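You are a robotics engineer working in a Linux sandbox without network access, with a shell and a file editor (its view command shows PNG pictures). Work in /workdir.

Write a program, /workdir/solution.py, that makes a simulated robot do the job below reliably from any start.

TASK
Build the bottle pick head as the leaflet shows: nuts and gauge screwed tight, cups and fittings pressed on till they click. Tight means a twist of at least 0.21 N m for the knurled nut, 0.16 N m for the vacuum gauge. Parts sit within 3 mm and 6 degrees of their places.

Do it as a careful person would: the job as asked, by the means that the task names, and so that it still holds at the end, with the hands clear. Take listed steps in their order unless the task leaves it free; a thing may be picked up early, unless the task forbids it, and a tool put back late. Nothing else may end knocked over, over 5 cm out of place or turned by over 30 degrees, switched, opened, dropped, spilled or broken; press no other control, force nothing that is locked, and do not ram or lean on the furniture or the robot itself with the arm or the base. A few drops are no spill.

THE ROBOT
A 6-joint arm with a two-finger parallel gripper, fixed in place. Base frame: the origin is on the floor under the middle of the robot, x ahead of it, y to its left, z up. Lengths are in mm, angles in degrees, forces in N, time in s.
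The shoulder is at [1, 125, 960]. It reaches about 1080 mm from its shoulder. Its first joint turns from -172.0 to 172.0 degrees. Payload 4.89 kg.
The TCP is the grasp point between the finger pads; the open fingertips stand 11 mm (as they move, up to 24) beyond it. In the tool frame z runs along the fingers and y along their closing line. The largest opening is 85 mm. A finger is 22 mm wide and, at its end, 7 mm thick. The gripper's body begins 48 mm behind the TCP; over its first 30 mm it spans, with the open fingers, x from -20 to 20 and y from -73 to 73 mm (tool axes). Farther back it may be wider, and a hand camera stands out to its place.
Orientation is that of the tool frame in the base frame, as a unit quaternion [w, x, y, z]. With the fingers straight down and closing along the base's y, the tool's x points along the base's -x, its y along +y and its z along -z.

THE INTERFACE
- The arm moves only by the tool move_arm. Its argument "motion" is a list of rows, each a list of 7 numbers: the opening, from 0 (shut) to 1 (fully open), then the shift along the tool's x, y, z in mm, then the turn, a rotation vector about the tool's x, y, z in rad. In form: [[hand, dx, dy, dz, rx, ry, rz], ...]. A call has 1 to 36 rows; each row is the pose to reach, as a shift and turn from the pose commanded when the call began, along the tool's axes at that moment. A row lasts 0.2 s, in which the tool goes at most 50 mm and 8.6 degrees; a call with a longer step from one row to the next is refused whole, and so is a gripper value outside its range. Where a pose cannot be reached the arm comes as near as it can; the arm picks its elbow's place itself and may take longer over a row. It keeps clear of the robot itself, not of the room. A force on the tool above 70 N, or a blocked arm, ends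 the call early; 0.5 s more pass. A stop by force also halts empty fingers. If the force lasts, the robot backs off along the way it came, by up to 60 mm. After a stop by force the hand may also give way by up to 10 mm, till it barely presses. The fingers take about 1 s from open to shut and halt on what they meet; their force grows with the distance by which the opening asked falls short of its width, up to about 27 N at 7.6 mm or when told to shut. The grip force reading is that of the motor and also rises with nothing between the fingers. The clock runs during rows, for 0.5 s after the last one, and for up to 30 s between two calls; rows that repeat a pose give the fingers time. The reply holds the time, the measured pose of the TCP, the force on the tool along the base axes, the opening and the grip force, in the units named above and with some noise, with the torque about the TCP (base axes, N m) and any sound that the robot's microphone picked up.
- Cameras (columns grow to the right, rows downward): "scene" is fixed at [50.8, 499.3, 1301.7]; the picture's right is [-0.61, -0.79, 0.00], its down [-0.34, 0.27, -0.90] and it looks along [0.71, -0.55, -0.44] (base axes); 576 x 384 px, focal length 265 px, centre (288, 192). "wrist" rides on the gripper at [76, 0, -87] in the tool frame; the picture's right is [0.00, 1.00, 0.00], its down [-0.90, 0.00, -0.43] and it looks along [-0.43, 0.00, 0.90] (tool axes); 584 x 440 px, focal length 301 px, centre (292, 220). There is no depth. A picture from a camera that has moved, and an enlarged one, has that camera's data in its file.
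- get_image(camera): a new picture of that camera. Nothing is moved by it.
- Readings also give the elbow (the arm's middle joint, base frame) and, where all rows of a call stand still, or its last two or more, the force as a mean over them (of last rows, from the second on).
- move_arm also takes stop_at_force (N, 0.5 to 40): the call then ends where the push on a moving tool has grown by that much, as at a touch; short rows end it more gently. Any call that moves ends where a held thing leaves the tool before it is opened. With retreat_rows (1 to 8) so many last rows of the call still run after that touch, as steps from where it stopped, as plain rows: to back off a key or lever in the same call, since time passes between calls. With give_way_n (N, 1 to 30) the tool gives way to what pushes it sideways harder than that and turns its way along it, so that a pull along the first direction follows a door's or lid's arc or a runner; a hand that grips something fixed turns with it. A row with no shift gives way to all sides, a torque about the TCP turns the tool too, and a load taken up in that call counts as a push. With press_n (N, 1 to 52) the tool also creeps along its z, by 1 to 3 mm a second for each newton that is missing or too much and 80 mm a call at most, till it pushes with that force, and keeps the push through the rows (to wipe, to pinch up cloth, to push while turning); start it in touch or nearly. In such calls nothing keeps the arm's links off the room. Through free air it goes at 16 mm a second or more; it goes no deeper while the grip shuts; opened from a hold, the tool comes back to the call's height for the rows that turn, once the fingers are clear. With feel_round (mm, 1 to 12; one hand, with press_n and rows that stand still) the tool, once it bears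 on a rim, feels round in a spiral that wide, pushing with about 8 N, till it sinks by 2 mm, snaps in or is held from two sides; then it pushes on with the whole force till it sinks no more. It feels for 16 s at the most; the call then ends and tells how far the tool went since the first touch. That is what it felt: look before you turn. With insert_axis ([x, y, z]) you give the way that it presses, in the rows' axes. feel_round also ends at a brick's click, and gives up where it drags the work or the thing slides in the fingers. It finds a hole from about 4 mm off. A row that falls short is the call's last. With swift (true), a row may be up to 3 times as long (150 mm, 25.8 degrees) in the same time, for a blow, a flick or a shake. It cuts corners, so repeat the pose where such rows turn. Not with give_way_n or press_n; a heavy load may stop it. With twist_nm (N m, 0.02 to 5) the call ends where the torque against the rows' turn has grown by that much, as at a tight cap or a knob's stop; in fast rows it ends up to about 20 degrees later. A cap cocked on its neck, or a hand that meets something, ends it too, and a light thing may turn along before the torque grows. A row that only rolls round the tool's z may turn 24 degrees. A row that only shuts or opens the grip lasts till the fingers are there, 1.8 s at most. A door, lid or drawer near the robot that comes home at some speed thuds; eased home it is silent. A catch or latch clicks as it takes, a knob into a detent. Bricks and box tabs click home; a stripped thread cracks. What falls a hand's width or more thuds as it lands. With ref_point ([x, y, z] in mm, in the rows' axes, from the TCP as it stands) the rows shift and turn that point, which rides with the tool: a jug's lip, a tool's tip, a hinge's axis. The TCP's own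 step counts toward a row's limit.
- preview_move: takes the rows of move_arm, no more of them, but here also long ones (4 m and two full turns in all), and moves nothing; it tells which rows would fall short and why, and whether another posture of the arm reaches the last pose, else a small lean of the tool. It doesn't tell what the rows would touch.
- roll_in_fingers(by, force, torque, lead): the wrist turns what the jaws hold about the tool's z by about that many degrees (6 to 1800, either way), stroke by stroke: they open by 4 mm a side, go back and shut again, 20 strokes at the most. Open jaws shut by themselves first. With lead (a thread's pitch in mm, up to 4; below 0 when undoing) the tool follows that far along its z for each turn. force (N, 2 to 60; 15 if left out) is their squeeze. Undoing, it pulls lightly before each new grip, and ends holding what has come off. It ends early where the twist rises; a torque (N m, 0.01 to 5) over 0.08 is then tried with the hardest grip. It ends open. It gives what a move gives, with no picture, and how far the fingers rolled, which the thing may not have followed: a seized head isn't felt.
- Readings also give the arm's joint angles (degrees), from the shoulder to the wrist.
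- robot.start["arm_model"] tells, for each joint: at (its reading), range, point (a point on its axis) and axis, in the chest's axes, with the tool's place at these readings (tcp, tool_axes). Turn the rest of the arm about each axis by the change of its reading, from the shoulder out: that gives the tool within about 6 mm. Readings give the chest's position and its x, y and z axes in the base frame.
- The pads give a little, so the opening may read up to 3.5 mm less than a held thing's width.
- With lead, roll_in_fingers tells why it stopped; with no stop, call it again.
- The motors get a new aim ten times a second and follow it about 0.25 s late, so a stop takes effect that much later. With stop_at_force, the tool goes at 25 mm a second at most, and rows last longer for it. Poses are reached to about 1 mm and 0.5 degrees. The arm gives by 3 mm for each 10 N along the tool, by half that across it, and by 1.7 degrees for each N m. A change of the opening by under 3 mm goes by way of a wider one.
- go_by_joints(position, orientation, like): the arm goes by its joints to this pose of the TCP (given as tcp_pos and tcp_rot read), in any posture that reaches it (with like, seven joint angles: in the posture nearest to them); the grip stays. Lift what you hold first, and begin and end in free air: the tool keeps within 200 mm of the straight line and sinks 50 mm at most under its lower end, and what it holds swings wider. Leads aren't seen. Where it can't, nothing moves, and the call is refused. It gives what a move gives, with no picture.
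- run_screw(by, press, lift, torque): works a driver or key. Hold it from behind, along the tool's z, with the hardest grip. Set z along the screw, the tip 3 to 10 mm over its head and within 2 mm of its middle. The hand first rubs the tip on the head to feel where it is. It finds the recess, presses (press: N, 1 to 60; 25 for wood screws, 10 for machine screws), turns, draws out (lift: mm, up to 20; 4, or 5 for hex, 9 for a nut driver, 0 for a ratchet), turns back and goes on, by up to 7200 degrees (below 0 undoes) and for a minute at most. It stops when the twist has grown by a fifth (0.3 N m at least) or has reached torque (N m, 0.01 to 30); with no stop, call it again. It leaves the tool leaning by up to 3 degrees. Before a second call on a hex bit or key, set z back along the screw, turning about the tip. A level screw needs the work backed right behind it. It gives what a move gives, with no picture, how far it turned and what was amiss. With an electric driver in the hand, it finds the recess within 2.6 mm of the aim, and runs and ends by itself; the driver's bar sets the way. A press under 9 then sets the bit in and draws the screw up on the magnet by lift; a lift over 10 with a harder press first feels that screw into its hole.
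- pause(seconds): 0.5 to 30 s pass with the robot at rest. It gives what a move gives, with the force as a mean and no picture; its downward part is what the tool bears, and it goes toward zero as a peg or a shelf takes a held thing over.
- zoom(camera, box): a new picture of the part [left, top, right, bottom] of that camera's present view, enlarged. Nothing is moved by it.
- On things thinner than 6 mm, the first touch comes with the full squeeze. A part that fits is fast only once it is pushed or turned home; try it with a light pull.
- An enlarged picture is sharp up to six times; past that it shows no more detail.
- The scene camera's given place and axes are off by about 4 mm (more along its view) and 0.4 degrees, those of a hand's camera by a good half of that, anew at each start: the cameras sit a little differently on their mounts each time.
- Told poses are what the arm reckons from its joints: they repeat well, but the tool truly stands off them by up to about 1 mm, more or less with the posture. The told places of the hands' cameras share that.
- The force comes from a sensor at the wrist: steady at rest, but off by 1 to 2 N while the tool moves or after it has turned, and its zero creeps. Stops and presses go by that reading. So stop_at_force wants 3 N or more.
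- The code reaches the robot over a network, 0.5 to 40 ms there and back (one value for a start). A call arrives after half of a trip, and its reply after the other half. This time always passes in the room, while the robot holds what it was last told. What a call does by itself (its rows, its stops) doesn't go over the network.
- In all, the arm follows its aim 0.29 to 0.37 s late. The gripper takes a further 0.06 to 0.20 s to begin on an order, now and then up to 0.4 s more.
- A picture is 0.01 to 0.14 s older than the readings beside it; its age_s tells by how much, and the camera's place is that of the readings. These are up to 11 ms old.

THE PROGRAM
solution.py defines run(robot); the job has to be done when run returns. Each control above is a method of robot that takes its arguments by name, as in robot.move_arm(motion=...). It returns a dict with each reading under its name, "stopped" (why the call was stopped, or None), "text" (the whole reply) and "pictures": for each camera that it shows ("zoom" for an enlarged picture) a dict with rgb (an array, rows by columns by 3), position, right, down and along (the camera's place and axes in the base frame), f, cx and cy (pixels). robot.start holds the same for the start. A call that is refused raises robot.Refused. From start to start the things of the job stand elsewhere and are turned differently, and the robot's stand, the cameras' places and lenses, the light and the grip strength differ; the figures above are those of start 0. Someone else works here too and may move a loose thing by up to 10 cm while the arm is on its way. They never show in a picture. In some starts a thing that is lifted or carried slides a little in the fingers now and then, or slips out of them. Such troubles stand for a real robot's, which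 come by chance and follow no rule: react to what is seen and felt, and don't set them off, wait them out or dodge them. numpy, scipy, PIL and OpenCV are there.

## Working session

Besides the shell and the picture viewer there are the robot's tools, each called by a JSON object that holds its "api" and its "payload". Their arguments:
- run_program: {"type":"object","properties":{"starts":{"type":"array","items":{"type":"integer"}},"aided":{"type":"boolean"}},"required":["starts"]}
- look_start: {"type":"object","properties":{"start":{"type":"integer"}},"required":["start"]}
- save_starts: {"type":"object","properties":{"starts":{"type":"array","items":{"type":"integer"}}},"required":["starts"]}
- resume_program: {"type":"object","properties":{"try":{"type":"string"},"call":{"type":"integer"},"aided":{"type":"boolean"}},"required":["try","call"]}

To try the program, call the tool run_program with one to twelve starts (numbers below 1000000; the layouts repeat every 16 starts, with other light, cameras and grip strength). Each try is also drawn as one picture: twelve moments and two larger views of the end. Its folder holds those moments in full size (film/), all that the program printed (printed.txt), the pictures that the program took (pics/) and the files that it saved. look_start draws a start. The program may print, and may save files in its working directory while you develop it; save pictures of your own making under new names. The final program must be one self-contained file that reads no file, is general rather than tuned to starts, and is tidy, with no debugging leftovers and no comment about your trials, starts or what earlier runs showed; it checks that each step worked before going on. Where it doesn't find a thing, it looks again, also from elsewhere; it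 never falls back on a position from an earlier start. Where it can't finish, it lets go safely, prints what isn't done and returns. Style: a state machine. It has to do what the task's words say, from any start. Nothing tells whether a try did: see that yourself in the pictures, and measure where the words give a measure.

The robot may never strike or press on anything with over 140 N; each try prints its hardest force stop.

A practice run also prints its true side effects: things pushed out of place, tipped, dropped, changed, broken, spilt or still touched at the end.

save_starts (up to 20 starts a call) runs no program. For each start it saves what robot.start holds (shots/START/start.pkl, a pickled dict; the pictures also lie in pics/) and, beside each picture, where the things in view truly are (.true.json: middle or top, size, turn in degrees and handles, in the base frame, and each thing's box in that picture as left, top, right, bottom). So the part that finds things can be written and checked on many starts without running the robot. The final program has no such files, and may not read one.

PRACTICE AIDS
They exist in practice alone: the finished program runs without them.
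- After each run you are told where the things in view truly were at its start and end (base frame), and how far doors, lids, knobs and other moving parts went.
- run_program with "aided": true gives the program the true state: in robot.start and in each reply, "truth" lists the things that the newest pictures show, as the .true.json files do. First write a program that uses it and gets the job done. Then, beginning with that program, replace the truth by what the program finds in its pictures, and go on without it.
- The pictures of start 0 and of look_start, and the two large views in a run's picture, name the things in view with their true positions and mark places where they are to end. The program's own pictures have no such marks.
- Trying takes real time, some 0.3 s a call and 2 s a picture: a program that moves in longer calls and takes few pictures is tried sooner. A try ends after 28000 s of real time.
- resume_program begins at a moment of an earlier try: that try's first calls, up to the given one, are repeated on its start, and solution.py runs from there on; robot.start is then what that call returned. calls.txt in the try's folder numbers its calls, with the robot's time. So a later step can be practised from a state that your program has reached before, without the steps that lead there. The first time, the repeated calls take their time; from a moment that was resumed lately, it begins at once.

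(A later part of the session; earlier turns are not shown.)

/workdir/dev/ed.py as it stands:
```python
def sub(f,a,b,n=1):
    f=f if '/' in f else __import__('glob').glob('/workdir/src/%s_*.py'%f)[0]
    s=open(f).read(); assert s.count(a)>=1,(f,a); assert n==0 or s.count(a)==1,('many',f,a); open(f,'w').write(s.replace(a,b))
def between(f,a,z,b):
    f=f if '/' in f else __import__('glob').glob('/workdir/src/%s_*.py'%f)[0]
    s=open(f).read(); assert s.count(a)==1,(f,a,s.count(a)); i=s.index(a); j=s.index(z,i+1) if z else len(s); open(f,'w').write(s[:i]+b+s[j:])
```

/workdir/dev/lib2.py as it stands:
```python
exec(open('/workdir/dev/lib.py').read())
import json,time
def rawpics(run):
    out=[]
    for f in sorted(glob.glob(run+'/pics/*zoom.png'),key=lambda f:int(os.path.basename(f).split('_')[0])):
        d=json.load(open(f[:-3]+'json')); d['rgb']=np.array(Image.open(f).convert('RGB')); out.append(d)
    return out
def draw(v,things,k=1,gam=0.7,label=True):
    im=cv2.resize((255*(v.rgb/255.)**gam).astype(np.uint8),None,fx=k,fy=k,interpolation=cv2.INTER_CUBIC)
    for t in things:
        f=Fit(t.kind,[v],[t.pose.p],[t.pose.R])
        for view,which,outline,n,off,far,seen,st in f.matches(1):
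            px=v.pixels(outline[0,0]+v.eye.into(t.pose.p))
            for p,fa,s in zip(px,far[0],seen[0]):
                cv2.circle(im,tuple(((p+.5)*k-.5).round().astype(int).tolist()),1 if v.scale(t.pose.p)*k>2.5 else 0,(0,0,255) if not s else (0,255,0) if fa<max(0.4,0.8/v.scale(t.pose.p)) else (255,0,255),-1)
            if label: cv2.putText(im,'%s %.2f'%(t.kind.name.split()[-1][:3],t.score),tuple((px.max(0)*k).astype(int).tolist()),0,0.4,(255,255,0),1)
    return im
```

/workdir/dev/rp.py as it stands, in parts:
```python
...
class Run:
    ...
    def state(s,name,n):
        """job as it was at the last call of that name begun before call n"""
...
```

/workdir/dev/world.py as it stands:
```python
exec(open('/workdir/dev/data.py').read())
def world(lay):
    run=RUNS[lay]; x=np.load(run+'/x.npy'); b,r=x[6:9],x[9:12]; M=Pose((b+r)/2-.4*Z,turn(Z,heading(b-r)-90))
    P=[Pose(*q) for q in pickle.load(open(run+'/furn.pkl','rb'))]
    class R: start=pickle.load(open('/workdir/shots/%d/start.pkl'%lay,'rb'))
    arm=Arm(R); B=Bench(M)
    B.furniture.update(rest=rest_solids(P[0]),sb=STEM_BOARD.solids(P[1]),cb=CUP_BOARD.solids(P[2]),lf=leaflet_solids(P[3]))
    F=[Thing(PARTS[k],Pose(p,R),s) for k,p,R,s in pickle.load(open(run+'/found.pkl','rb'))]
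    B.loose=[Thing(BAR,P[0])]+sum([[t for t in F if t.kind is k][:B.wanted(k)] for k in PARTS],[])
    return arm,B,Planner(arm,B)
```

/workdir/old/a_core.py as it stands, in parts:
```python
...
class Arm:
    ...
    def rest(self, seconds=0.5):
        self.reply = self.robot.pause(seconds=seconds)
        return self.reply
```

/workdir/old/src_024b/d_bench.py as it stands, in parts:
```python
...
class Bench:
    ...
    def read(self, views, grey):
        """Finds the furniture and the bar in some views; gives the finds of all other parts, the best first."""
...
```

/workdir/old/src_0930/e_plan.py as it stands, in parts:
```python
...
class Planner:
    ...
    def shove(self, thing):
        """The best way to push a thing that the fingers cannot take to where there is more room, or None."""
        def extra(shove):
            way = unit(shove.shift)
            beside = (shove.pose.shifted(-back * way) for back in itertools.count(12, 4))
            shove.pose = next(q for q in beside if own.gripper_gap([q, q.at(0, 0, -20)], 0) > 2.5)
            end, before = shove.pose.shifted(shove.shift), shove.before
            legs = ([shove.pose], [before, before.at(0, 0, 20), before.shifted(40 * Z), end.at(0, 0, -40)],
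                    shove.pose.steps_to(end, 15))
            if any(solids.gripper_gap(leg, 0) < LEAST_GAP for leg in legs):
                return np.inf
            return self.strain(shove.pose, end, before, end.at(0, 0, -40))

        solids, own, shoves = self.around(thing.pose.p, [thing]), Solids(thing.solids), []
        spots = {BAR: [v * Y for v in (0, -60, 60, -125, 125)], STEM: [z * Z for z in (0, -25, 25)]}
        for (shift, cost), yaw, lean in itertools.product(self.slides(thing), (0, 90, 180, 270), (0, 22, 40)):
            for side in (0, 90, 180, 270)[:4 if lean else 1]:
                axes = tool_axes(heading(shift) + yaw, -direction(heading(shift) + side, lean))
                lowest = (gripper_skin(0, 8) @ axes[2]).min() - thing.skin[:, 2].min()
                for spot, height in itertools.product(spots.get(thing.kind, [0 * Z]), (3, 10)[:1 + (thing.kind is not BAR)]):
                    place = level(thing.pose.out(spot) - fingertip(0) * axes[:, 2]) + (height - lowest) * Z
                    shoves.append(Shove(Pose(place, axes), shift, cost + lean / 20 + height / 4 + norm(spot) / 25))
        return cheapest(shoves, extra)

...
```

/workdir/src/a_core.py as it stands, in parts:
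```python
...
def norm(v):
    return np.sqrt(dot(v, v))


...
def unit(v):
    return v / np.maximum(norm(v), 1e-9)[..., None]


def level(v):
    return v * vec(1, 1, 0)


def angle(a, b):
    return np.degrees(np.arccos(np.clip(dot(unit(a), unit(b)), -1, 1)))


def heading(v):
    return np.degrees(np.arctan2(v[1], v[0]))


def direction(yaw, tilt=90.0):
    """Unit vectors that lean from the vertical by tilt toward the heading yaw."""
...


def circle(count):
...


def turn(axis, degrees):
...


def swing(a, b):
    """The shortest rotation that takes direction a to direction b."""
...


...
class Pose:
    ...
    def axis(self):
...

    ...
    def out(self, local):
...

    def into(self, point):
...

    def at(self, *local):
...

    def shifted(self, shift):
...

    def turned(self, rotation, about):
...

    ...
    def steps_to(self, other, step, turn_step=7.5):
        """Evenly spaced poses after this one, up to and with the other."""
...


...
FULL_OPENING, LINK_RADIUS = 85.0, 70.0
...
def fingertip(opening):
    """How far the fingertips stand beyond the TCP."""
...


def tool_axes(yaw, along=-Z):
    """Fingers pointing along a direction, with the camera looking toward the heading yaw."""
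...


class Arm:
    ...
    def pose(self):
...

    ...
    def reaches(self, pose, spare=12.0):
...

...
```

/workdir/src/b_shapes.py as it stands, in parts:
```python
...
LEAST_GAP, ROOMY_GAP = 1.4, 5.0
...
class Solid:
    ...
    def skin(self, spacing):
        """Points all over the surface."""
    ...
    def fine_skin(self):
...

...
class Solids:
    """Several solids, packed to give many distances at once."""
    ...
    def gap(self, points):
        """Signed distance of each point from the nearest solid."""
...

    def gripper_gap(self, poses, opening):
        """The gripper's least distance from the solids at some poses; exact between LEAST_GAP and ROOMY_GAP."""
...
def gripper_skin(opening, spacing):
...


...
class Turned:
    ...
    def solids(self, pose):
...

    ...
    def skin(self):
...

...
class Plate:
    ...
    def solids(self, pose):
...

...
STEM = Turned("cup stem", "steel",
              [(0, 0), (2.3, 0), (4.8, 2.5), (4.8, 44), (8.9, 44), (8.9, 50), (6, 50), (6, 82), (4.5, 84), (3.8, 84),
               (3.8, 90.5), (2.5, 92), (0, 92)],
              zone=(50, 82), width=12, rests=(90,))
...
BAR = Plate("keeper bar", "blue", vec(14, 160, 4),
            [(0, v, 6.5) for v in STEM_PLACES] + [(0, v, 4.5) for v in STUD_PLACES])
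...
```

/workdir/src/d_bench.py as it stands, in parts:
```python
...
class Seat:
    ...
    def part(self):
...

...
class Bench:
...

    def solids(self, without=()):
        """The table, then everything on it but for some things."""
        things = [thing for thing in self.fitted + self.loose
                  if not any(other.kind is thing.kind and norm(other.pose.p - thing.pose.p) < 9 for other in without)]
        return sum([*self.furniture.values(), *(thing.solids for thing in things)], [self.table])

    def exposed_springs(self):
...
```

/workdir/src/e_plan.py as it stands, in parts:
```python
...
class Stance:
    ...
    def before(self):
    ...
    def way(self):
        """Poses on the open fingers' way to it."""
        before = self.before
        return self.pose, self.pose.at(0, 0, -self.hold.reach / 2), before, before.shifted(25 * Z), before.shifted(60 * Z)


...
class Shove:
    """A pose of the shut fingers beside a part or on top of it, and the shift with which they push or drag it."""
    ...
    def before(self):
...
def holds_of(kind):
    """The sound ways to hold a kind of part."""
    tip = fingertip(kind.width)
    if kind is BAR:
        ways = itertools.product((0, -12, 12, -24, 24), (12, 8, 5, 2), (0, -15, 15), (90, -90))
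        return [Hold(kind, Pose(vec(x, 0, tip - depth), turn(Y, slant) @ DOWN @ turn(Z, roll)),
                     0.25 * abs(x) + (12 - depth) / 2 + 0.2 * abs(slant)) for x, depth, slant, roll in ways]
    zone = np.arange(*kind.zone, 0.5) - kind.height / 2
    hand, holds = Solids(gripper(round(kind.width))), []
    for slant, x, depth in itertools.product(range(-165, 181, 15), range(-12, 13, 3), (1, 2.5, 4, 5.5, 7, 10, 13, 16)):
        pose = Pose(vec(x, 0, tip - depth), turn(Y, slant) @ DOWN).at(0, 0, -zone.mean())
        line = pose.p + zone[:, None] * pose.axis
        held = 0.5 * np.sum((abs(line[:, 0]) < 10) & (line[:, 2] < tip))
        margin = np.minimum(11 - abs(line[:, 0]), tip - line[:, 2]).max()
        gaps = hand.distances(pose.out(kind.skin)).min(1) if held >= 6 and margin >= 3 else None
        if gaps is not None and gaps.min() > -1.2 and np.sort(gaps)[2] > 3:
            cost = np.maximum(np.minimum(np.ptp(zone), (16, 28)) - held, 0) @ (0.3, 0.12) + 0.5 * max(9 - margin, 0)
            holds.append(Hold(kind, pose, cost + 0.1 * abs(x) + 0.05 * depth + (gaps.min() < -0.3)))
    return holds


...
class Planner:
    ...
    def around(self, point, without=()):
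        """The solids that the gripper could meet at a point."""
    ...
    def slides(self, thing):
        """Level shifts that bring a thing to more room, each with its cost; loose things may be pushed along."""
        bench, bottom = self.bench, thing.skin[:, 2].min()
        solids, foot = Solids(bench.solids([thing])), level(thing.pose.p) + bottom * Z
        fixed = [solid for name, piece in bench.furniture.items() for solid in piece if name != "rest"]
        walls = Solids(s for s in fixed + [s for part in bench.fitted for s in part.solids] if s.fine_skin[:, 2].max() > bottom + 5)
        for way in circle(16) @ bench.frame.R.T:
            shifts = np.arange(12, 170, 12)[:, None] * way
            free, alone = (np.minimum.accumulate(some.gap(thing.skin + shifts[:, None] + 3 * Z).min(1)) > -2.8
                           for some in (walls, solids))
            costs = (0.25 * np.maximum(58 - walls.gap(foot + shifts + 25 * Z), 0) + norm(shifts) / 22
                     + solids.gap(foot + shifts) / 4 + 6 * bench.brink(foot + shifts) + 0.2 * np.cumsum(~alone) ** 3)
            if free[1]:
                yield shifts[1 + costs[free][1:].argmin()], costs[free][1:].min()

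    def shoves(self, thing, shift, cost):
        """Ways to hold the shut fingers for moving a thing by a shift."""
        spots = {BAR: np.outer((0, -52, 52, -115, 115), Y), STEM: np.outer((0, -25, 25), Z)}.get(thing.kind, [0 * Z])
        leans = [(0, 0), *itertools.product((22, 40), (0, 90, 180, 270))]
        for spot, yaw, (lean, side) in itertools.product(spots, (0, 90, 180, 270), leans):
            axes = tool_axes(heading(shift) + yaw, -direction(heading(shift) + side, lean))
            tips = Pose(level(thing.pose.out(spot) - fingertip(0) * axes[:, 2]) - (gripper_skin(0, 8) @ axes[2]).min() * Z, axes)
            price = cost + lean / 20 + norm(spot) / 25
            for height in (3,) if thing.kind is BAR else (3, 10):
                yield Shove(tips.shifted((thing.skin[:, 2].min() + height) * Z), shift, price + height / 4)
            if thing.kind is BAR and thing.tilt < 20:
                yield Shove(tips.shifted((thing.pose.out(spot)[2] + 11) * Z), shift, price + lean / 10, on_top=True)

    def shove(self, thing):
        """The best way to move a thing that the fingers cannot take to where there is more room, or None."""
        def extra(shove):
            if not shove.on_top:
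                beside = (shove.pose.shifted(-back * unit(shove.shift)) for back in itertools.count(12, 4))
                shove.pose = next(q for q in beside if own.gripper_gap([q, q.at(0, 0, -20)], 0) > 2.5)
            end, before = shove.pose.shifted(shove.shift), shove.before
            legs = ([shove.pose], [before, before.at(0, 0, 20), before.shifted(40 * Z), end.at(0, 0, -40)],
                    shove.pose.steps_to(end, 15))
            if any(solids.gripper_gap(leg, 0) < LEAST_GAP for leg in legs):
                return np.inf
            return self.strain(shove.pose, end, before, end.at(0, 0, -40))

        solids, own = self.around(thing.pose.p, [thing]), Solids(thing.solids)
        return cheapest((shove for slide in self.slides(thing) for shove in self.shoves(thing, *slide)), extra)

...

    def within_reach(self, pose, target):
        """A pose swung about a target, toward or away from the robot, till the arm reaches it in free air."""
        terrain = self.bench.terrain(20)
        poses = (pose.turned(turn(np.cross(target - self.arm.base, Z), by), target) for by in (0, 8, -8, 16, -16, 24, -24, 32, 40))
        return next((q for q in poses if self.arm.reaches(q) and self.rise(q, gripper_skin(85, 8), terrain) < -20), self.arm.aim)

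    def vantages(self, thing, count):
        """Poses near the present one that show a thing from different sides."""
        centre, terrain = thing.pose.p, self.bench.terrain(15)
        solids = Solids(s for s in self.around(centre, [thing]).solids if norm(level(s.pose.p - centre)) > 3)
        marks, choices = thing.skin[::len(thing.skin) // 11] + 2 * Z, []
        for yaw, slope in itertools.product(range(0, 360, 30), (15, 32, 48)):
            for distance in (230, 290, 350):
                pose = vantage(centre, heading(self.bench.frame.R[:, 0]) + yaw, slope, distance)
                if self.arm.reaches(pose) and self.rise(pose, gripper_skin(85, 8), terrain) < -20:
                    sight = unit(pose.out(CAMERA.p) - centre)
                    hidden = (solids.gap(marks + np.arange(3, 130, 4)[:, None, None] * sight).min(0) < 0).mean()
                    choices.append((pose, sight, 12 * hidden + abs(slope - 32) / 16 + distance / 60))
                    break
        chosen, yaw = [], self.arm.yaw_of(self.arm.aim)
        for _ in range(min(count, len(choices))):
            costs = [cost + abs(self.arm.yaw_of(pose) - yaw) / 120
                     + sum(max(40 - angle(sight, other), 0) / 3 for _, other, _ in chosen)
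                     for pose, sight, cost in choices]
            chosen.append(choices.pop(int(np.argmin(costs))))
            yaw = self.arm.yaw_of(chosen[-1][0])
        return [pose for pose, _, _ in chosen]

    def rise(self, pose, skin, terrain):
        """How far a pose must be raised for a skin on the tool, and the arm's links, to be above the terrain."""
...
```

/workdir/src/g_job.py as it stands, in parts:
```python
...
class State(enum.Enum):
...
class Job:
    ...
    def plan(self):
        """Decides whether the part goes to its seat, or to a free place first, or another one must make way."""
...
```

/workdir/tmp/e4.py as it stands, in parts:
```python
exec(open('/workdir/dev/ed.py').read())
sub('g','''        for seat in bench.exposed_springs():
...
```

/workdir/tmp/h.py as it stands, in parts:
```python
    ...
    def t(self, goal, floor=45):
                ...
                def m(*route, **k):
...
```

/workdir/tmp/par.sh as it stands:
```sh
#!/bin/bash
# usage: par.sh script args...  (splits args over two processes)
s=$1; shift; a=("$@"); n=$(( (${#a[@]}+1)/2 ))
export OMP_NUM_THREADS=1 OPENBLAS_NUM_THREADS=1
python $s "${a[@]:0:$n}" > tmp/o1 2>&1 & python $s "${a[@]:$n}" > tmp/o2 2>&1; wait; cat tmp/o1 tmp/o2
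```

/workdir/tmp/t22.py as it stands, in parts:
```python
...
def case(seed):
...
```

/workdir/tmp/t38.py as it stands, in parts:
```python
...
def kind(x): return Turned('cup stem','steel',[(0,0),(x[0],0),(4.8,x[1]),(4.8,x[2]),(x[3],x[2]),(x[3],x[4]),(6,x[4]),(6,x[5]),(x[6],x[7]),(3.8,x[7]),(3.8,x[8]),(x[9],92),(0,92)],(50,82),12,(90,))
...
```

View /workdir/tmp/m.png

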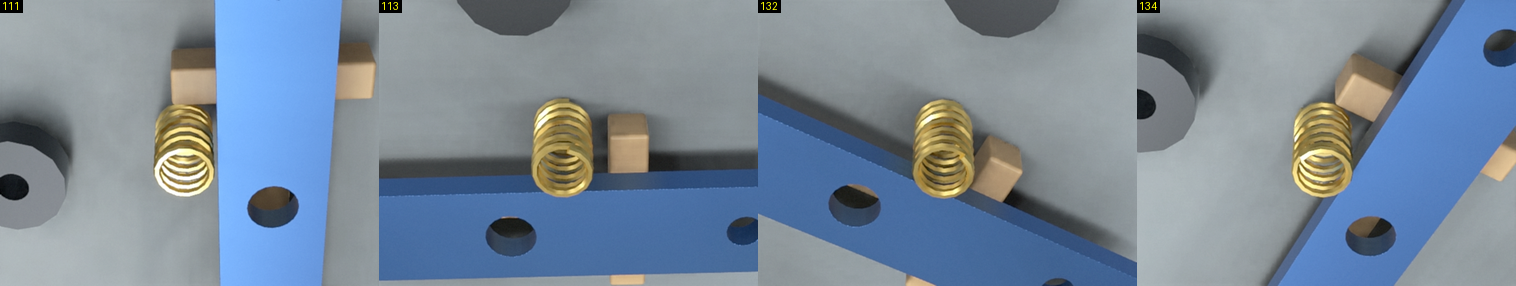

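```bash
cd /workdir && python - <<'E'
exec(open('dev/ed.py').read())
sub('e','''    for slant, x, depth in itertools.product(range(-165, 181, 15), range(-12, 13, 3), (1, 2.5, 4, 5.5, 7, 10, 13, 16)):
''','''    depths = (-4.5, -2, 1, 2.5, 4, 5.5, 7, 10, 13, 16)
    for slant, x, depth in itertools.product(range(-165, 181, 15), range(-12, 13, 3), depths):
''')
sub('e','''        fixed = [solid for name, piece in bench.furniture.items() for solid in piece if name != "rest"]
        walls = Solids(s for s in fixed + [s for part in bench.fitted for s in part.solids] if s.fine_skin[:, 2].max() > bottom + 5)
''','''        light = [other for other in bench.loose if other is thing or other.kind is not BAR]
        walls = bench.solids(light, rest=thing.kind is not BAR)
        walls = Solids(solid for solid in walls[1:] if solid.fine_skin[:, 2].max() > bottom + 5)
''')
sub('d','''    def solids(self, without=()):
        """The table, then everything on it but for some things."""
        things = [thing for thing in self.fitted + self.loose
                  if not any(other.kind is thing.kind and norm(other.pose.p - thing.pose.p) < 9 for other in without)]
        return sum([*self.furniture.values(), *(thing.solids for thing in things)], [self.table])
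''','''    def solids(self, without=(), rest=True):
        """The table, then everything on it but for some things, with or without the bar's rest."""
        things = [thing for thing in self.fitted + self.loose
                  if not any(other.kind is thing.kind and norm(other.pose.p - thing.pose.p) < 9 for other in without)]
        furniture = [solids for name, solids in self.furniture.items() if rest or name != "rest"]
        return sum(furniture + [thing.solids for thing in things], [self.table])
''')
sub('e','''            if any(solids.gripper_gap(leg, 0) < LEAST_GAP for leg in legs):
''','''            by_tips = own.gap(shove.pose.out(fingertip(0) * Z)) < 22
            if not by_tips or any(solids.gripper_gap(leg, 0) < LEAST_GAP for leg in legs):
''')
E
cat > tmp/t67.py <<'E'
exec(open('/workdir/dev/rp.py').read())
np.set_printoptions(suppress=True,precision=1)
for a in sys.argv[1:]:
    s,n=map(int,a.split(':')); job,a,k=Run(s).state('Job.plan',n); t=job.thing; B=job.bench; t0=time.time(); r=job.plan()
    st=job.stance
    print(s,n,t.kind.name,B.frame.into(t.pose.p),round(t.tilt),r.name,r is State.PICK and ('cost %.1f lean %.0f'%(st.cost,angle(st.pose.axis,-Z)),st.hold.pose.p,round(st.hold.slant),st.opening,job.goal is job.seat or round(job.goal.part.tilt)),'%.0fs'%(time.time()-t0))
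    if os.environ.get('SH') or r is State.SHOVE:
        sh=job.planner.shove(t); print('   shove',sh and (sh.shift@B.frame.R,B.frame.into(sh.pose.out(24*Z)),round(angle(sh.pose.axis,-Z)),round(sh.cost,1)))
E
SH=1 python tmp/t67.py 171:113 171:134 155:157 148:202 160:377 168:525 142:613 142:639 128:132
```

```text
171 113 coil spring [-115.9  -19.   -39.9] 1 PICK ('cost 10.6 lean 1', array([-6. ,  0. , 26.3]), 0, 29, True) 2s
   shove (array([ -0., -24.,   0.]), array([-116.2,    5. ,  -34.2]), 40, np.float64(20.9))
171 134 coil spring [-115.3  -19.1  -39.4] 1 PICK ('cost 9.9 lean 1', array([-6. ,  0. , 26.3]), 0, 29, True) 1s
   shove (array([ -0., -24.,   0.]), array([-115.6,    4.9,  -33.6]), 40, np.float64(21.0))
155 157 coil spring [-116.1  -18.9  -39.2] 1 PICK ('cost 12.1 lean 15', array([-5.9,  0. , 26.3]), 15, 29, True) 1s
   shove (array([ -0., -24.,   0.]), array([-116.3,    5.1,  -35.6]), 40, np.float64(20.7))
148 202 coil spring [108.  219.2 -39.6] 0 PICK ('cost 9.9 lean 0', array([ 6. ,  0. , 20.3]), 0, 29, True) 1s
   shove None
160 377 keeper bar [-103.5   29.   -48. ] 0 PICK ('cost 17.2 lean 15', array([-24. ,   0. ,  21.9]), 15, 41, True) 0s
   shove (array([  9.2, -22.2,   0. ]), array([-103.5,   29. ,  -36.6]), 0, np.float64(3.6))
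168 525 keeper bar [ -9.8 -11.2   4. ] 0 PICK ('cost 12.5 lean 0', array([ 0. ,  0. , 21.9]), 0, 35, True) 0s
   shove (array([ -9.2, -22.2,   0. ]), array([ -9.8, -11.2,  15.3]), 0, np.float64(1.0))
142 613 blue air fitting [-51.8  56.2 -43. ] 91 PICK ('cost 4.8 lean 1', array([-3. ,  0. , 17.6]), 90, 49, 91) 7s
   shove (array([-36.7, -88.7,   0. ]), array([-38.2,  89.6, -44.5]), 22, np.float64(8.3))
142 639 blue air fitting [-26.4 147.1 -43.4] 91 SHOVE False 12s
   shove (array([  9.2, -22.2,   0. ]), array([-40.5, 180.3, -42. ]), 40, np.float64(18.9))
128 132 coil spring [-43.8 -43.5 -44.1] 89 PICK ('cost 13.9 lean 6', array([ 3. ,  0. , 26.5]), 84, 39, 89) 5s
   shove (array([ 0., 24.,  0.]), array([-44. , -75.5, -44.3]), 22, np.float64(12.6))
```

```bash
cd /workdir && cp -r src old/src_1205 && (cp tmp/plan240.txt tmp/plan240_old.txt; bash tmp/par.sh tmp/t22.py $(seq 0 239) > tmp/plan240.txt) > /dev/null 2>&1 &
sleep 3; cd /workdir; awk 'length>120{print FILENAME":"FNR": "$0}' src/*.py; cat > tmp/lint.py <<'E'
import ast,re,glob,collections
s=''.join(open(f).read() for f in sorted(glob.glob('/workdir/src/*.py'))); t=ast.parse(s)
loads=collections.Counter()
for n in ast.walk(t):
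    if isinstance(n,ast.Name) and isinstance(n.ctx,ast.Load): loads[n.id]+=1
    if isinstance(n,ast.Attribute) and isinstance(n.ctx,ast.Load): loads[n.attr]+=1
for n in ast.walk(t):
    if isinstance(n,(ast.FunctionDef,ast.ClassDef)) and not loads[n.name]: print('unused def',n.name)
    if isinstance(n,ast.Name) and isinstance(n.ctx,ast.Store) and not loads[n.id] and n.id!='_': print('unused name',n.id)
    if isinstance(n,ast.Attribute) and isinstance(n.ctx,ast.Store) and not loads[n.attr]: print('unused attr',n.attr)
    if isinstance(n,ast.alias) and not loads[n.asname or n.name]: print('unused import',n.name)
    if isinstance(n,ast.FunctionDef):
        st={m.id for m in ast.walk(n) if isinstance(m,ast.Name) and isinstance(m.ctx,ast.Store)}|{a.arg for a in n.args.args}
        ld={m.id for m in ast.walk(n) if isinstance(m,ast.Name) and isinstance(m.ctx,ast.Load)}
        for x in st-ld-{'_','self'}: print('unused local',n.name,x)
E
python tmp/lint.py
```

```text
src/c_vision.py:288:     poses = [Pose(hole.p, swing(Z, Z + lean * spoke)).at(0, 0, 36.5) for lean in (0, 0.08, 0.16) for spoke in circle(12)]
src/e_plan.py:51:         return self.pose, self.pose.at(0, 0, -self.hold.reach / 2), before, before.shifted(25 * Z), before.shifted(60 * Z)
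src/e_plan.py:270:             tips = Pose(level(thing.pose.out(spot) - fingertip(0) * axes[:, 2]) - (gripper_skin(0, 8) @ axes[2]).min() * Z, axes)
src/e_plan.py:311:         poses = (pose.turned(turn(np.cross(target - self.arm.base, Z), by), target) for by in (0, 8, -8, 16, -16, 24, -24, 32, 40))
src/e_plan.py:312:         return next((q for q in poses if self.arm.reaches(q) and self.rise(q, gripper_skin(85, 8), terrain) < -20), self.arm.aim)
src/f_skills.py:178:         turned = [tool @ old.turned(turn(X, skew) @ turn(Y, by), 20 * Z) for by in range(-36, 37, 9) for skew in (0, -7, 7)]
unused def __matmul__
unused def __init__
unused def __init__
unused def __init__
unused def __init__
unused def __init__
unused def __init__
unused def __init__
unused def __init__
unused def __init__
unused def __init__
unused def calibrate
unused def survey
unused def search
unused def choose
unused def look
unused def check
unused def recover
unused def review
unused def finish
```

```bash
cd /workdir && python - <<'E'
exec(open('dev/ed.py').read())
sub('c','''    poses = [Pose(hole.p, swing(Z, Z + lean * spoke)).at(0, 0, 36.5) for lean in (0, 0.08, 0.16) for spoke in circle(12)]
''','''    leans = [swing(Z, Z + lean * spoke) for lean in (0, 0.08, 0.16) for spoke in circle(12)]
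    poses = [Pose(hole.p, axes).at(0, 0, 36.5) for axes in leans]
''')
sub('e','''        before = self.before
        return self.pose, self.pose.at(0, 0, -self.hold.reach / 2), before, before.shifted(25 * Z), before.shifted(60 * Z)
''','''        halfway, before = self.pose.at(0, 0, -self.hold.reach / 2), self.before
        return self.pose, halfway, before, before.shifted(25 * Z), before.shifted(60 * Z)
''')
sub('e','''            tips = Pose(level(thing.pose.out(spot) - fingertip(0) * axes[:, 2]) - (gripper_skin(0, 8) @ axes[2]).min() * Z, axes)
''','''            lowest = (gripper_skin(0, 8) @ axes[2]).min()
            tips = Pose(level(thing.pose.out(spot) - fingertip(0) * axes[:, 2]) - lowest * Z, axes)
''')
between('e','''    def within_reach(self, pose, target):''','''    def vantages''','''    def in_free_air(self, pose, terrain):
        """Whether the arm reaches a pose, with the open fingers well above the terrain."""
        return self.arm.reaches(pose) and self.rise(pose, gripper_skin(FULL_OPENING, 8), terrain) < -20

    def within_reach(self, pose, target):
        """A pose swung about a target, toward or away from the robot, till the arm reaches it in free air."""
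        terrain, hinge = self.bench.terrain(20), np.cross(target - self.arm.base, Z)
        poses = (pose.turned(turn(hinge, by), target) for by in (0, 8, -8, 16, -16, 24, -24, 32, 40))
        return next((q for q in poses if self.in_free_air(q, terrain)), self.arm.aim)

''')
sub('e','''                if self.arm.reaches(pose) and self.rise(pose, gripper_skin(85, 8), terrain) < -20:
''','''                if self.in_free_air(pose, terrain):
''')
sub('f','''        turned = [tool @ old.turned(turn(X, skew) @ turn(Y, by), 20 * Z) for by in range(-36, 37, 9) for skew in (0, -7, 7)]
''','''        turned = [tool @ old.turned(turn(X, skew) @ turn(Y, by), 20 * Z)
                  for by in range(-36, 37, 9) for skew in (0, -7, 7)]
''')
E
awk 'length>120{print FILENAME":"FNR": "$0}' src/*.py; grep -n -i -E "trial|start [0-9]|run [0-9]|layout|truth|debug|earlier" src/*.py
```

```text
(no output)
```

```bash
cd /workdir && sleep 570; wc -l tmp/o1 tmp/o2
```

```text
   82 tmp/o1
   77 tmp/o2
  159 total
```

```bash
cd /workdir && while pgrep -f t22.py >/dev/null; do sleep 5; done; grep -c SHOVE tmp/plan240.txt; grep -E "FAIL|LOOP" tmp/plan240.txt | cut -c1-150; echo; grep SHOVE tmp/plan240.txt | grep -vE "FAIL|LOOP" | cut -c1-150
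```

```text
21
45 blue air fitting [42.  5. 54.] tilt 180 ax -134: (clear) FAIL 32s
56 cup stem [117. 320. -42.] tilt 96 ax 85: (clear) SHOVE[-9. 22.]/0/14(5s) (clear) FAIL 17s
87 knurled nut [ 76. -74. -37.] tilt 180 ax 68: (clear) FAIL 10s
97 coil spring [ 32. 155. -44.] tilt 90 ax -91: (clear) FAIL 9s
99 vacuum gauge [100.  13. -38.] tilt 54 ax -68: (clear) SHOVE[ -0. -24.]/22/13(1s) (clear) SHOVE[ -0. -24.]/22/13(1s) (clear) FAIL 51s
105 coil spring [  85. -113.  -45.] tilt 90 ax 29: (clear) SHOVE[-22.   9.]/22/18(1s) (clear) FAIL 22s
115 knurled nut [  68. -111.   14.] tilt 90 ax 54: (clear) SHOVE[ -0. -24.]/40/17(1s) (clear) FAIL 19s
138 knurled nut [ 32. -97.   7.] tilt 180 ax -147: (clear) SHOVE[ -0. -24.]/40/17(1s) (clear) SHOVE[ 9. 22.]/40/18(1s) (clear) FAIL 35s
141 cup stem [ 95. 121. -42.] tilt 96 ax -140: (clear) SHOVE[-0. 24.]/0/12(3s) (clear) SHOVE[-17. -17.]/0/17(3s) (clear) SHOVE[-22.  -9.]/0/17(2s) (cl
167 suction cup [  92. -129.  -38.] tilt 58 ax 136: (clear) FAIL 29s
185 coil spring [ 39. 164. -44.] tilt 90 ax 65: (clear) FAIL 14s
198 cup stem [ 55. 169. -42.] tilt 96 ax -176: (clear) FAIL 8s
210 coil spring [ 72. 165. -45.] tilt 90 ax -156: (clear) FAIL 11s
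227 cup stem [ 79. 123. -42.] tilt 96 ax 120: (clear) SHOVE[ -0. -24.]/22/17(3s) (clear) SHOVE[-17.  17.]/22/18(2s) (clear) FAIL 16s
232 knurled nut [65.  3.  7.] tilt 180 ax 100: (clear) FAIL 11s
239 suction cup [ 276. -348.  -38.] tilt 58 ax 45: (clear) FAIL 12s

21 cup stem [ 29. 185. -42.] tilt 96 ax 26: (clear) SHOVE[108.   0.]/0/6(1s) 90/6/7 SEAT/45/13 10s
24 cup stem [ 38. 187. -43.] tilt 84 ax -155: (clear) SHOVE[108.   0.]/0/6(1s) 0/28/16 SEAT/0/1 9s
54 cup stem [ 70. 156.   9.] tilt 84 ax 171: (clear) SHOVE[ 51. 122.]/0/9(1s) SEAT/41/11 8s
58 keeper bar [ -1. -45.   4.] tilt 0 ax 173: (clear) SHOVE[-17.  17.]/0/1(1s) SEAT/0/10 2s
63 cup stem [ 60. 120.  10.] tilt 96 ax -141: (clear) SHOVE[-22.  -9.]/0/11(2s) SEAT/51/19 9s
98 cup stem [ 51. 194. -43.] tilt 84 ax -149: (clear) SHOVE[96.  0.]/0/5(0s) 0/28/16 SEAT/0/1 4s
102 cup stem [ 72. 118.   9.] tilt 84 ax 167: (clear) SHOVE[-84.   0.]/0/6(1s) SEAT/39/5 5s
119 cup stem [33. 69. 10.] tilt 96 ax -36: (clear) SHOVE[-44. -18.]/22/6(1s) 90/9/7 SEAT/45/13 8s
120 cup stem [ 85. 201. -42.] tilt 96 ax 12: (clear) SHOVE[84.  0.]/0/6(1s) 90/9/7 SEAT/45/13 8s
127 keeper bar [18. 16.  4.] tilt 0 ax -163: (clear) SHOVE[-36.   0.]/0/2(0s) SEAT/0/9 1s
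149 cup stem [ 58. 188. -42.] tilt 96 ax -8: (clear) SHOVE[96. -0.]/0/5(0s) 90/9/7 SEAT/45/13 9s
205 keeper bar [-50.  32. -48.] tilt 0 ax -90: (clear) SHOVE[-36.   0.]/0/4(0s) SEAT/15/22 1s
222 cup stem [ 90.  98. -42.] tilt 96 ax 140: (clear) SHOVE[42. 42.]/22/8(1s) (clear) 90/9/7 SEAT/45/13 7s
229 keeper bar [16.  6.  4.] tilt 0 ax 171: (clear) SHOVE[-33.  14.]/0/2(1s) SEAT/0/9 1s
```

```bash
cd /workdir && grep "^56 " tmp/plan240_old.txt; cat > tmp/t68.py <<'E'
__name__='x'; exec(open('/workdir/tmp/t22.py').read())
np.set_printoptions(suppress=True,precision=1)
for seed in map(int,sys.argv[1:]):
    arm,B,P,seat,t=case(seed); F=B.frame
    print([(n,F.into(s[0].pose.p).round(),round(heading(s[0].pose.R[:,0]@F.R))) for n,s in B.furniture.items() if 'board' in n],[(o.kind.name,F.into(o.pose.p).round()) for o in B.loose if norm(o.pose.p-t.pose.p)<130])
    for sh,c in sorted(P.slides(t),key=lambda p:p[1]): print(sh@F.R,round(c,1))
E
python tmp/t68.py 56
```

```text
56 cup stem [117. 320. -42.] tilt 96 ax 85: (clear) SHOVE[  -0. -132.]/22/11(3s) 90/9/7 SEAT/45/14 8s
[] [('cup stem', array([ 78., 355.,  -2.])), ('cup stem', array([ 83., 406.,  -2.])), ('cup stem', array([117., 320., -42.]))]
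[48.  0.  0.] 2.1
[44.3 18.4  0. ] 2.1
[ 44.3 -18.4   0. ] 2.1
[ 42.4 -42.4   0. ] 2.7
[42.4 42.4  0. ] 3.1
[ 32.1 -77.6   0. ] 4.0
[ 50.5 122.    0. ] 6.0
[  0. 168.   0.] 7.6
[  -0. -132.    0.] 9.5
[ -9.2 -22.2   0. ] 12.4
[-9.2 22.2  0. ] 13.2
```

```bash
cd /workdir && cat >> tmp/t68.py <<'E'
    S,own=P.around(t.pose.p,[t]),Solids(t.solids)
    for s in P.shoves(t,-132*F.R[:,1],9.5):
        beside = (s.pose.shifted(-back * unit(s.shift)) for back in itertools.count(12, 4))
        q = next(q for q in beside if own.gripper_gap([q, q.at(0, 0, -20)], 0) > 2.5)
        g=S.gripper_gap(q.steps_to(q.shifted(s.shift),15)+[q],0)
        if g>1.4: print(round(s.cost,1),F.into(q.out(fingertip(0)*Z)),q.axis@F.R,q.R[:,1]@F.R,round(g,1),own.gap(q.out(fingertip(0)*Z)))
E
python tmp/t68.py 56 | tail -n +13
```

```text
13.1 [117.3 380.2 -39.3] [-0.4 -0.  -0.9] [ 0.9  0.  -0.4] 3.9 14.837325
12.2 [117.3 380.2 -44.3] [-0.6 -0.  -0.8] [ 0.8  0.  -0.6] 2.8 13.981849
14.0 [117.3 380.2 -37.3] [-0.6 -0.  -0.8] [ 0.8  0.  -0.6] 5.3 15.570875
11.4 [117.3 376.2 -45. ] [-0.4 -0.  -0.9] [-0.  1. -0.] 1.4 9.980509
13.1 [117.3 372.2 -38. ] [-0.4 -0.  -0.9] [-0.  1. -0.] 1.8 8.656796
12.2 [117.3 376.2 -42.1] [-0.6 -0.  -0.8] [-0.  1. -0.] 2.8 10.30642
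14.0 [117.3 368.2 -35.1] [-0.6 -0.  -0.8] [-0.  1. -0.] 7.1 9.260054
13.1 [117.3 380.2 -39.3] [-0.4 -0.  -0.9] [-0.9  0.   0.4] 3.9 14.837325
12.2 [117.3 380.2 -44.3] [-0.6 -0.  -0.8] [-0.8  0.   0.6] 2.8 13.981849
14.0 [117.3 380.2 -37.3] [-0.6 -0.  -0.8] [-0.8  0.   0.6] 5.3 15.570875
11.4 [117.3 376.2 -45. ] [-0.4 -0.  -0.9] [ 0. -1. -0.] 1.4 9.980509
13.1 [117.3 372.2 -38. ] [-0.4 -0.  -0.9] [ 0. -1. -0.] 1.8 8.656796
12.2 [117.3 376.2 -42.1] [-0.6 -0.  -0.8] [ 0. -1. -0.] 2.8 10.30642
14.0 [117.3 368.2 -35.1] [-0.6 -0.  -0.8] [ 0. -1. -0.] 7.1 9.260054
14.1 [115.1 379.4 -39.3] [-0.4 -0.  -0.9] [ 0.9  0.  -0.4] 1.8 14.602133
13.2 [115.1 383.4 -44.3] [-0.6 -0.  -0.8] [ 0.8  0.  -0.6] 2.6 17.48042
15.0 [115.1 379.4 -37.3] [-0.6 -0.  -0.8] [ 0.8  0.  -0.6] 3.3 15.387446
15.0 [115.1 375.4 -35.1] [-0.6 -0.  -0.8] [-0.  1. -0.] 5.2 13.512198
14.1 [115.1 379.4 -39.3] [-0.4 -0.  -0.9] [-0.9  0.   0.4] 1.8 14.602133
13.2 [115.1 383.4 -44.3] [-0.6 -0.  -0.8] [-0.8  0.   0.6] 2.6 17.48042
15.0 [115.1 379.4 -37.3] [-0.6 -0.  -0.8] [-0.8  0.   0.6] 3.3 15.387446
15.0 [115.1 375.4 -35.1] [-0.6 -0.  -0.8] [ 0. -1. -0.] 5.2 13.512198
12.4 [119.5 380.9 -46.3] [-0.4 -0.  -0.9] [ 0.9  0.  -0.4] 2.6 14.797673
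14.1 [119.5 372.9 -39.3] [-0.4 -0.  -0.9] [ 0.9  0.  -0.4] 6.8 8.004347
13.2 [119.5 380.9 -44.3] [-0.6 -0.  -0.8] [ 0.8  0.  -0.6] 2.8 14.683343
15.0 [119.5 376.9 -37.3] [-0.6 -0.  -0.8] [ 0.8  0.  -0.6] 7.8 12.45017
11.2 [119.5 384.9 -49.2] [ 0.  0. -1.] [-0.  1.  0.] 2.0 19.05133
13.0 [119.5 376.9 -42.2] [ 0.  0. -1.] [-0.  1.  0.] 2.8 10.827821
12.4 [119.5 388.9 -46.3] [-0.   0.4 -0.9] [0.  0.9 0.4] 1.7 22.758537
14.1 [119.5 376.9 -39.3] [-0.   0.4 -0.9] [0.  0.9 0.4] 2.8 11.568882
12.4 [119.5 376.9 -45. ] [-0.4 -0.  -0.9] [-0.  1. -0.] 2.8 10.713086
14.1 [119.5 368.9 -38. ] [-0.4 -0.  -0.9] [-0.  1. -0.] 4.3 6.247629
13.2 [119.5 388.9 -44.3] [-0.   0.6 -0.8] [0.  0.8 0.6] 1.8 22.681673
15.0 [119.5 384.9 -37.3] [-0.   0.6 -0.8] [0.  0.8 0.6] 2.4 19.764105
13.2 [119.5 376.9 -42.1] [-0.6 -0.  -0.8] [-0.  1. -0.] 2.8 10.838788
15.0 [119.5 368.9 -35.1] [-0.6 -0.  -0.8] [-0.  1. -0.] 8.4 8.952022
12.4 [119.5 380.9 -46.3] [-0.4 -0.  -0.9] [-0.9  0.   0.4] 2.6 14.797673
14.1 [119.5 372.9 -39.3] [-0.4 -0.  -0.9] [-0.9  0.   0.4] 6.8 8.004347
13.2 [119.5 380.9 -44.3] [-0.6 -0.  -0.8] [-0.8  0.   0.6] 2.8 14.683343
15.0 [119.5 376.9 -37.3] [-0.6 -0.  -0.8] [-0.8  0.   0.6] 7.8 12.45017
11.2 [119.5 384.9 -49.2] [ 0.  0. -1.] [ 0. -1.  0.] 2.0 19.05133
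13.0 [119.5 376.9 -42.2] [ 0.  0. -1.] [ 0. -1.  0.] 2.8 10.827821
12.4 [119.5 388.9 -46.3] [-0.   0.4 -0.9] [ 0.  -0.9 -0.4] 1.7 22.758537
14.1 [119.5 376.9 -39.3] [-0.   0.4 -0.9] [ 0.  -0.9 -0.4] 2.8 11.568882
12.4 [119.5 376.9 -45. ] [-0.4 -0.  -0.9] [ 0. -1. -0.] 2.8 10.713086
14.1 [119.5 368.9 -38. ] [-0.4 -0.  -0.9] [ 0. -1. -0.] 4.3 6.247629
13.2 [119.5 388.9 -44.3] [-0.   0.6 -0.8] [ 0.  -0.8 -0.6] 1.8 22.681673
15.0 [119.5 384.9 -37.3] [-0.   0.6 -0.8] [ 0.  -0.8 -0.6] 2.4 19.764105
13.2 [119.5 376.9 -42.1] [-0.6 -0.  -0.8] [ 0. -1. -0.] 2.8 10.838788
15.0 [119.5 368.9 -35.1] [-0.6 -0.  -0.8] [ 0. -1. -0.] 9.0 8.952022
```

```bash
cd /workdir && python - <<'E'
exec(open('dev/ed.py').read())
sub('e','''costs = (0.25 * np.maximum(58''','''costs = (0.35 * np.maximum(58''')
between('e','''        spots = {BAR: np.outer''','''    def shove(self, thing):''','''        kind, skin = thing.kind, thing.skin
        spots = {BAR: np.outer((0, -52, 52, -115, 115), Y), STEM: np.outer((0, -25, 25), Z)}.get(kind, [0 * Z])
        leans = [(0, 0), *itertools.product((22, 40), (0, 90, 180, 270))]
        for spot, yaw, (lean, side) in itertools.product(thing.pose.out(spots), (0, 90, 180, 270), leans):
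            axes = tool_axes(heading(shift) + yaw, -direction(heading(shift) + side, lean))
            lowest = (gripper_skin(0, 8) @ axes[2]).min()
            tips = Pose(level(spot - fingertip(0) * axes[:, 2]) - lowest * Z, axes)
            price = cost + lean / 20 + norm(spot - thing.pose.p) / 25
            for height in (3,) if kind is BAR else (3, 10):
                yield Shove(tips.shifted((skin[:, 2].min() + height) * Z), shift, price + height / 4)
            above = tips.shifted((skin[norm(level(skin - spot)) < 12, 2].max() + 7) * Z)
            if kind is BAR and thing.tilt < 20:
                yield Shove(above, shift, price + lean / 10, on_top=True)
            elif np.ptp(skin[:, 2]) < 22:
                yield Shove(above, 28 * unit(shift), price + lean / 10 + 7, on_top=True)

''')
E
bash tmp/par.sh tmp/t22.py 56 87 97 105 115 138 141 185 198 210 227 232 21 63 222 119 | cut -c1-170
```

```text
56 cup stem [117. 320. -42.] tilt 96 ax 85: (clear) SHOVE[ 26. -11.]/0/10(3s) 90/24/15 SEAT/45/13 9s
87 knurled nut [ 76. -74. -37.] tilt 180 ax 68: (clear) FAIL 12s
97 coil spring [ 32. 155. -44.] tilt 90 ax -91: (clear) FAIL 12s
105 coil spring [  85. -113.  -45.] tilt 90 ax 29: (clear) SHOVE[-22.   9.]/22/24(1s) (clear) FAIL 24s
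115 knurled nut [  68. -111.   14.] tilt 90 ax 54: (clear) SHOVE[ -0. -24.]/40/23(1s) (clear) FAIL 19s
138 knurled nut [ 32. -97.   7.] tilt 180 ax -147: (clear) SHOVE[ -0. -24.]/40/23(1s) (clear) SHOVE[ 9. 22.]/40/23(2s) (clear) FAIL 35s
141 cup stem [ 95. 121. -42.] tilt 96 ax -140: (clear) SHOVE[28. -0.]/0/9(1s) 90/9/10 SEAT/45/13 7s
185 coil spring [ 39. 164. -44.] tilt 90 ax 65: (clear) FAIL 13s
198 cup stem [ 55. 169. -42.] tilt 96 ax -176: (clear) FAIL 10s
210 coil spring [ 72. 165. -45.] tilt 90 ax -156: (clear) FAIL 14s
227 cup stem [ 79. 123. -42.] tilt 96 ax 120: (clear) SHOVE[28.  0.]/0/11(2s) (clear) SHOVE[25. 25.]/22/4(1s) SEAT/51/19 9s
232 knurled nut [65.  3.  7.] tilt 180 ax 100: (clear) FAIL 11s
21 cup stem [ 29. 185. -42.] tilt 96 ax 26: (clear) SHOVE[108.   0.]/0/6(1s) 90/6/7 SEAT/45/13 8s
63 cup stem [ 60. 120.  10.] tilt 96 ax -141: (clear) SHOVE[-20. -20.]/0/13(1s) SEAT/51/19 5s
222 cup stem [ 90.  98. -42.] tilt 96 ax 140: (clear) SHOVE[42. 42.]/22/8(2s) (clear) 90/9/7 SEAT/45/13 10s
119 cup stem [33. 69. 10.] tilt 96 ax -36: (clear) SHOVE[-44. -18.]/22/6(1s) 90/9/7 SEAT/45/13 7s
```

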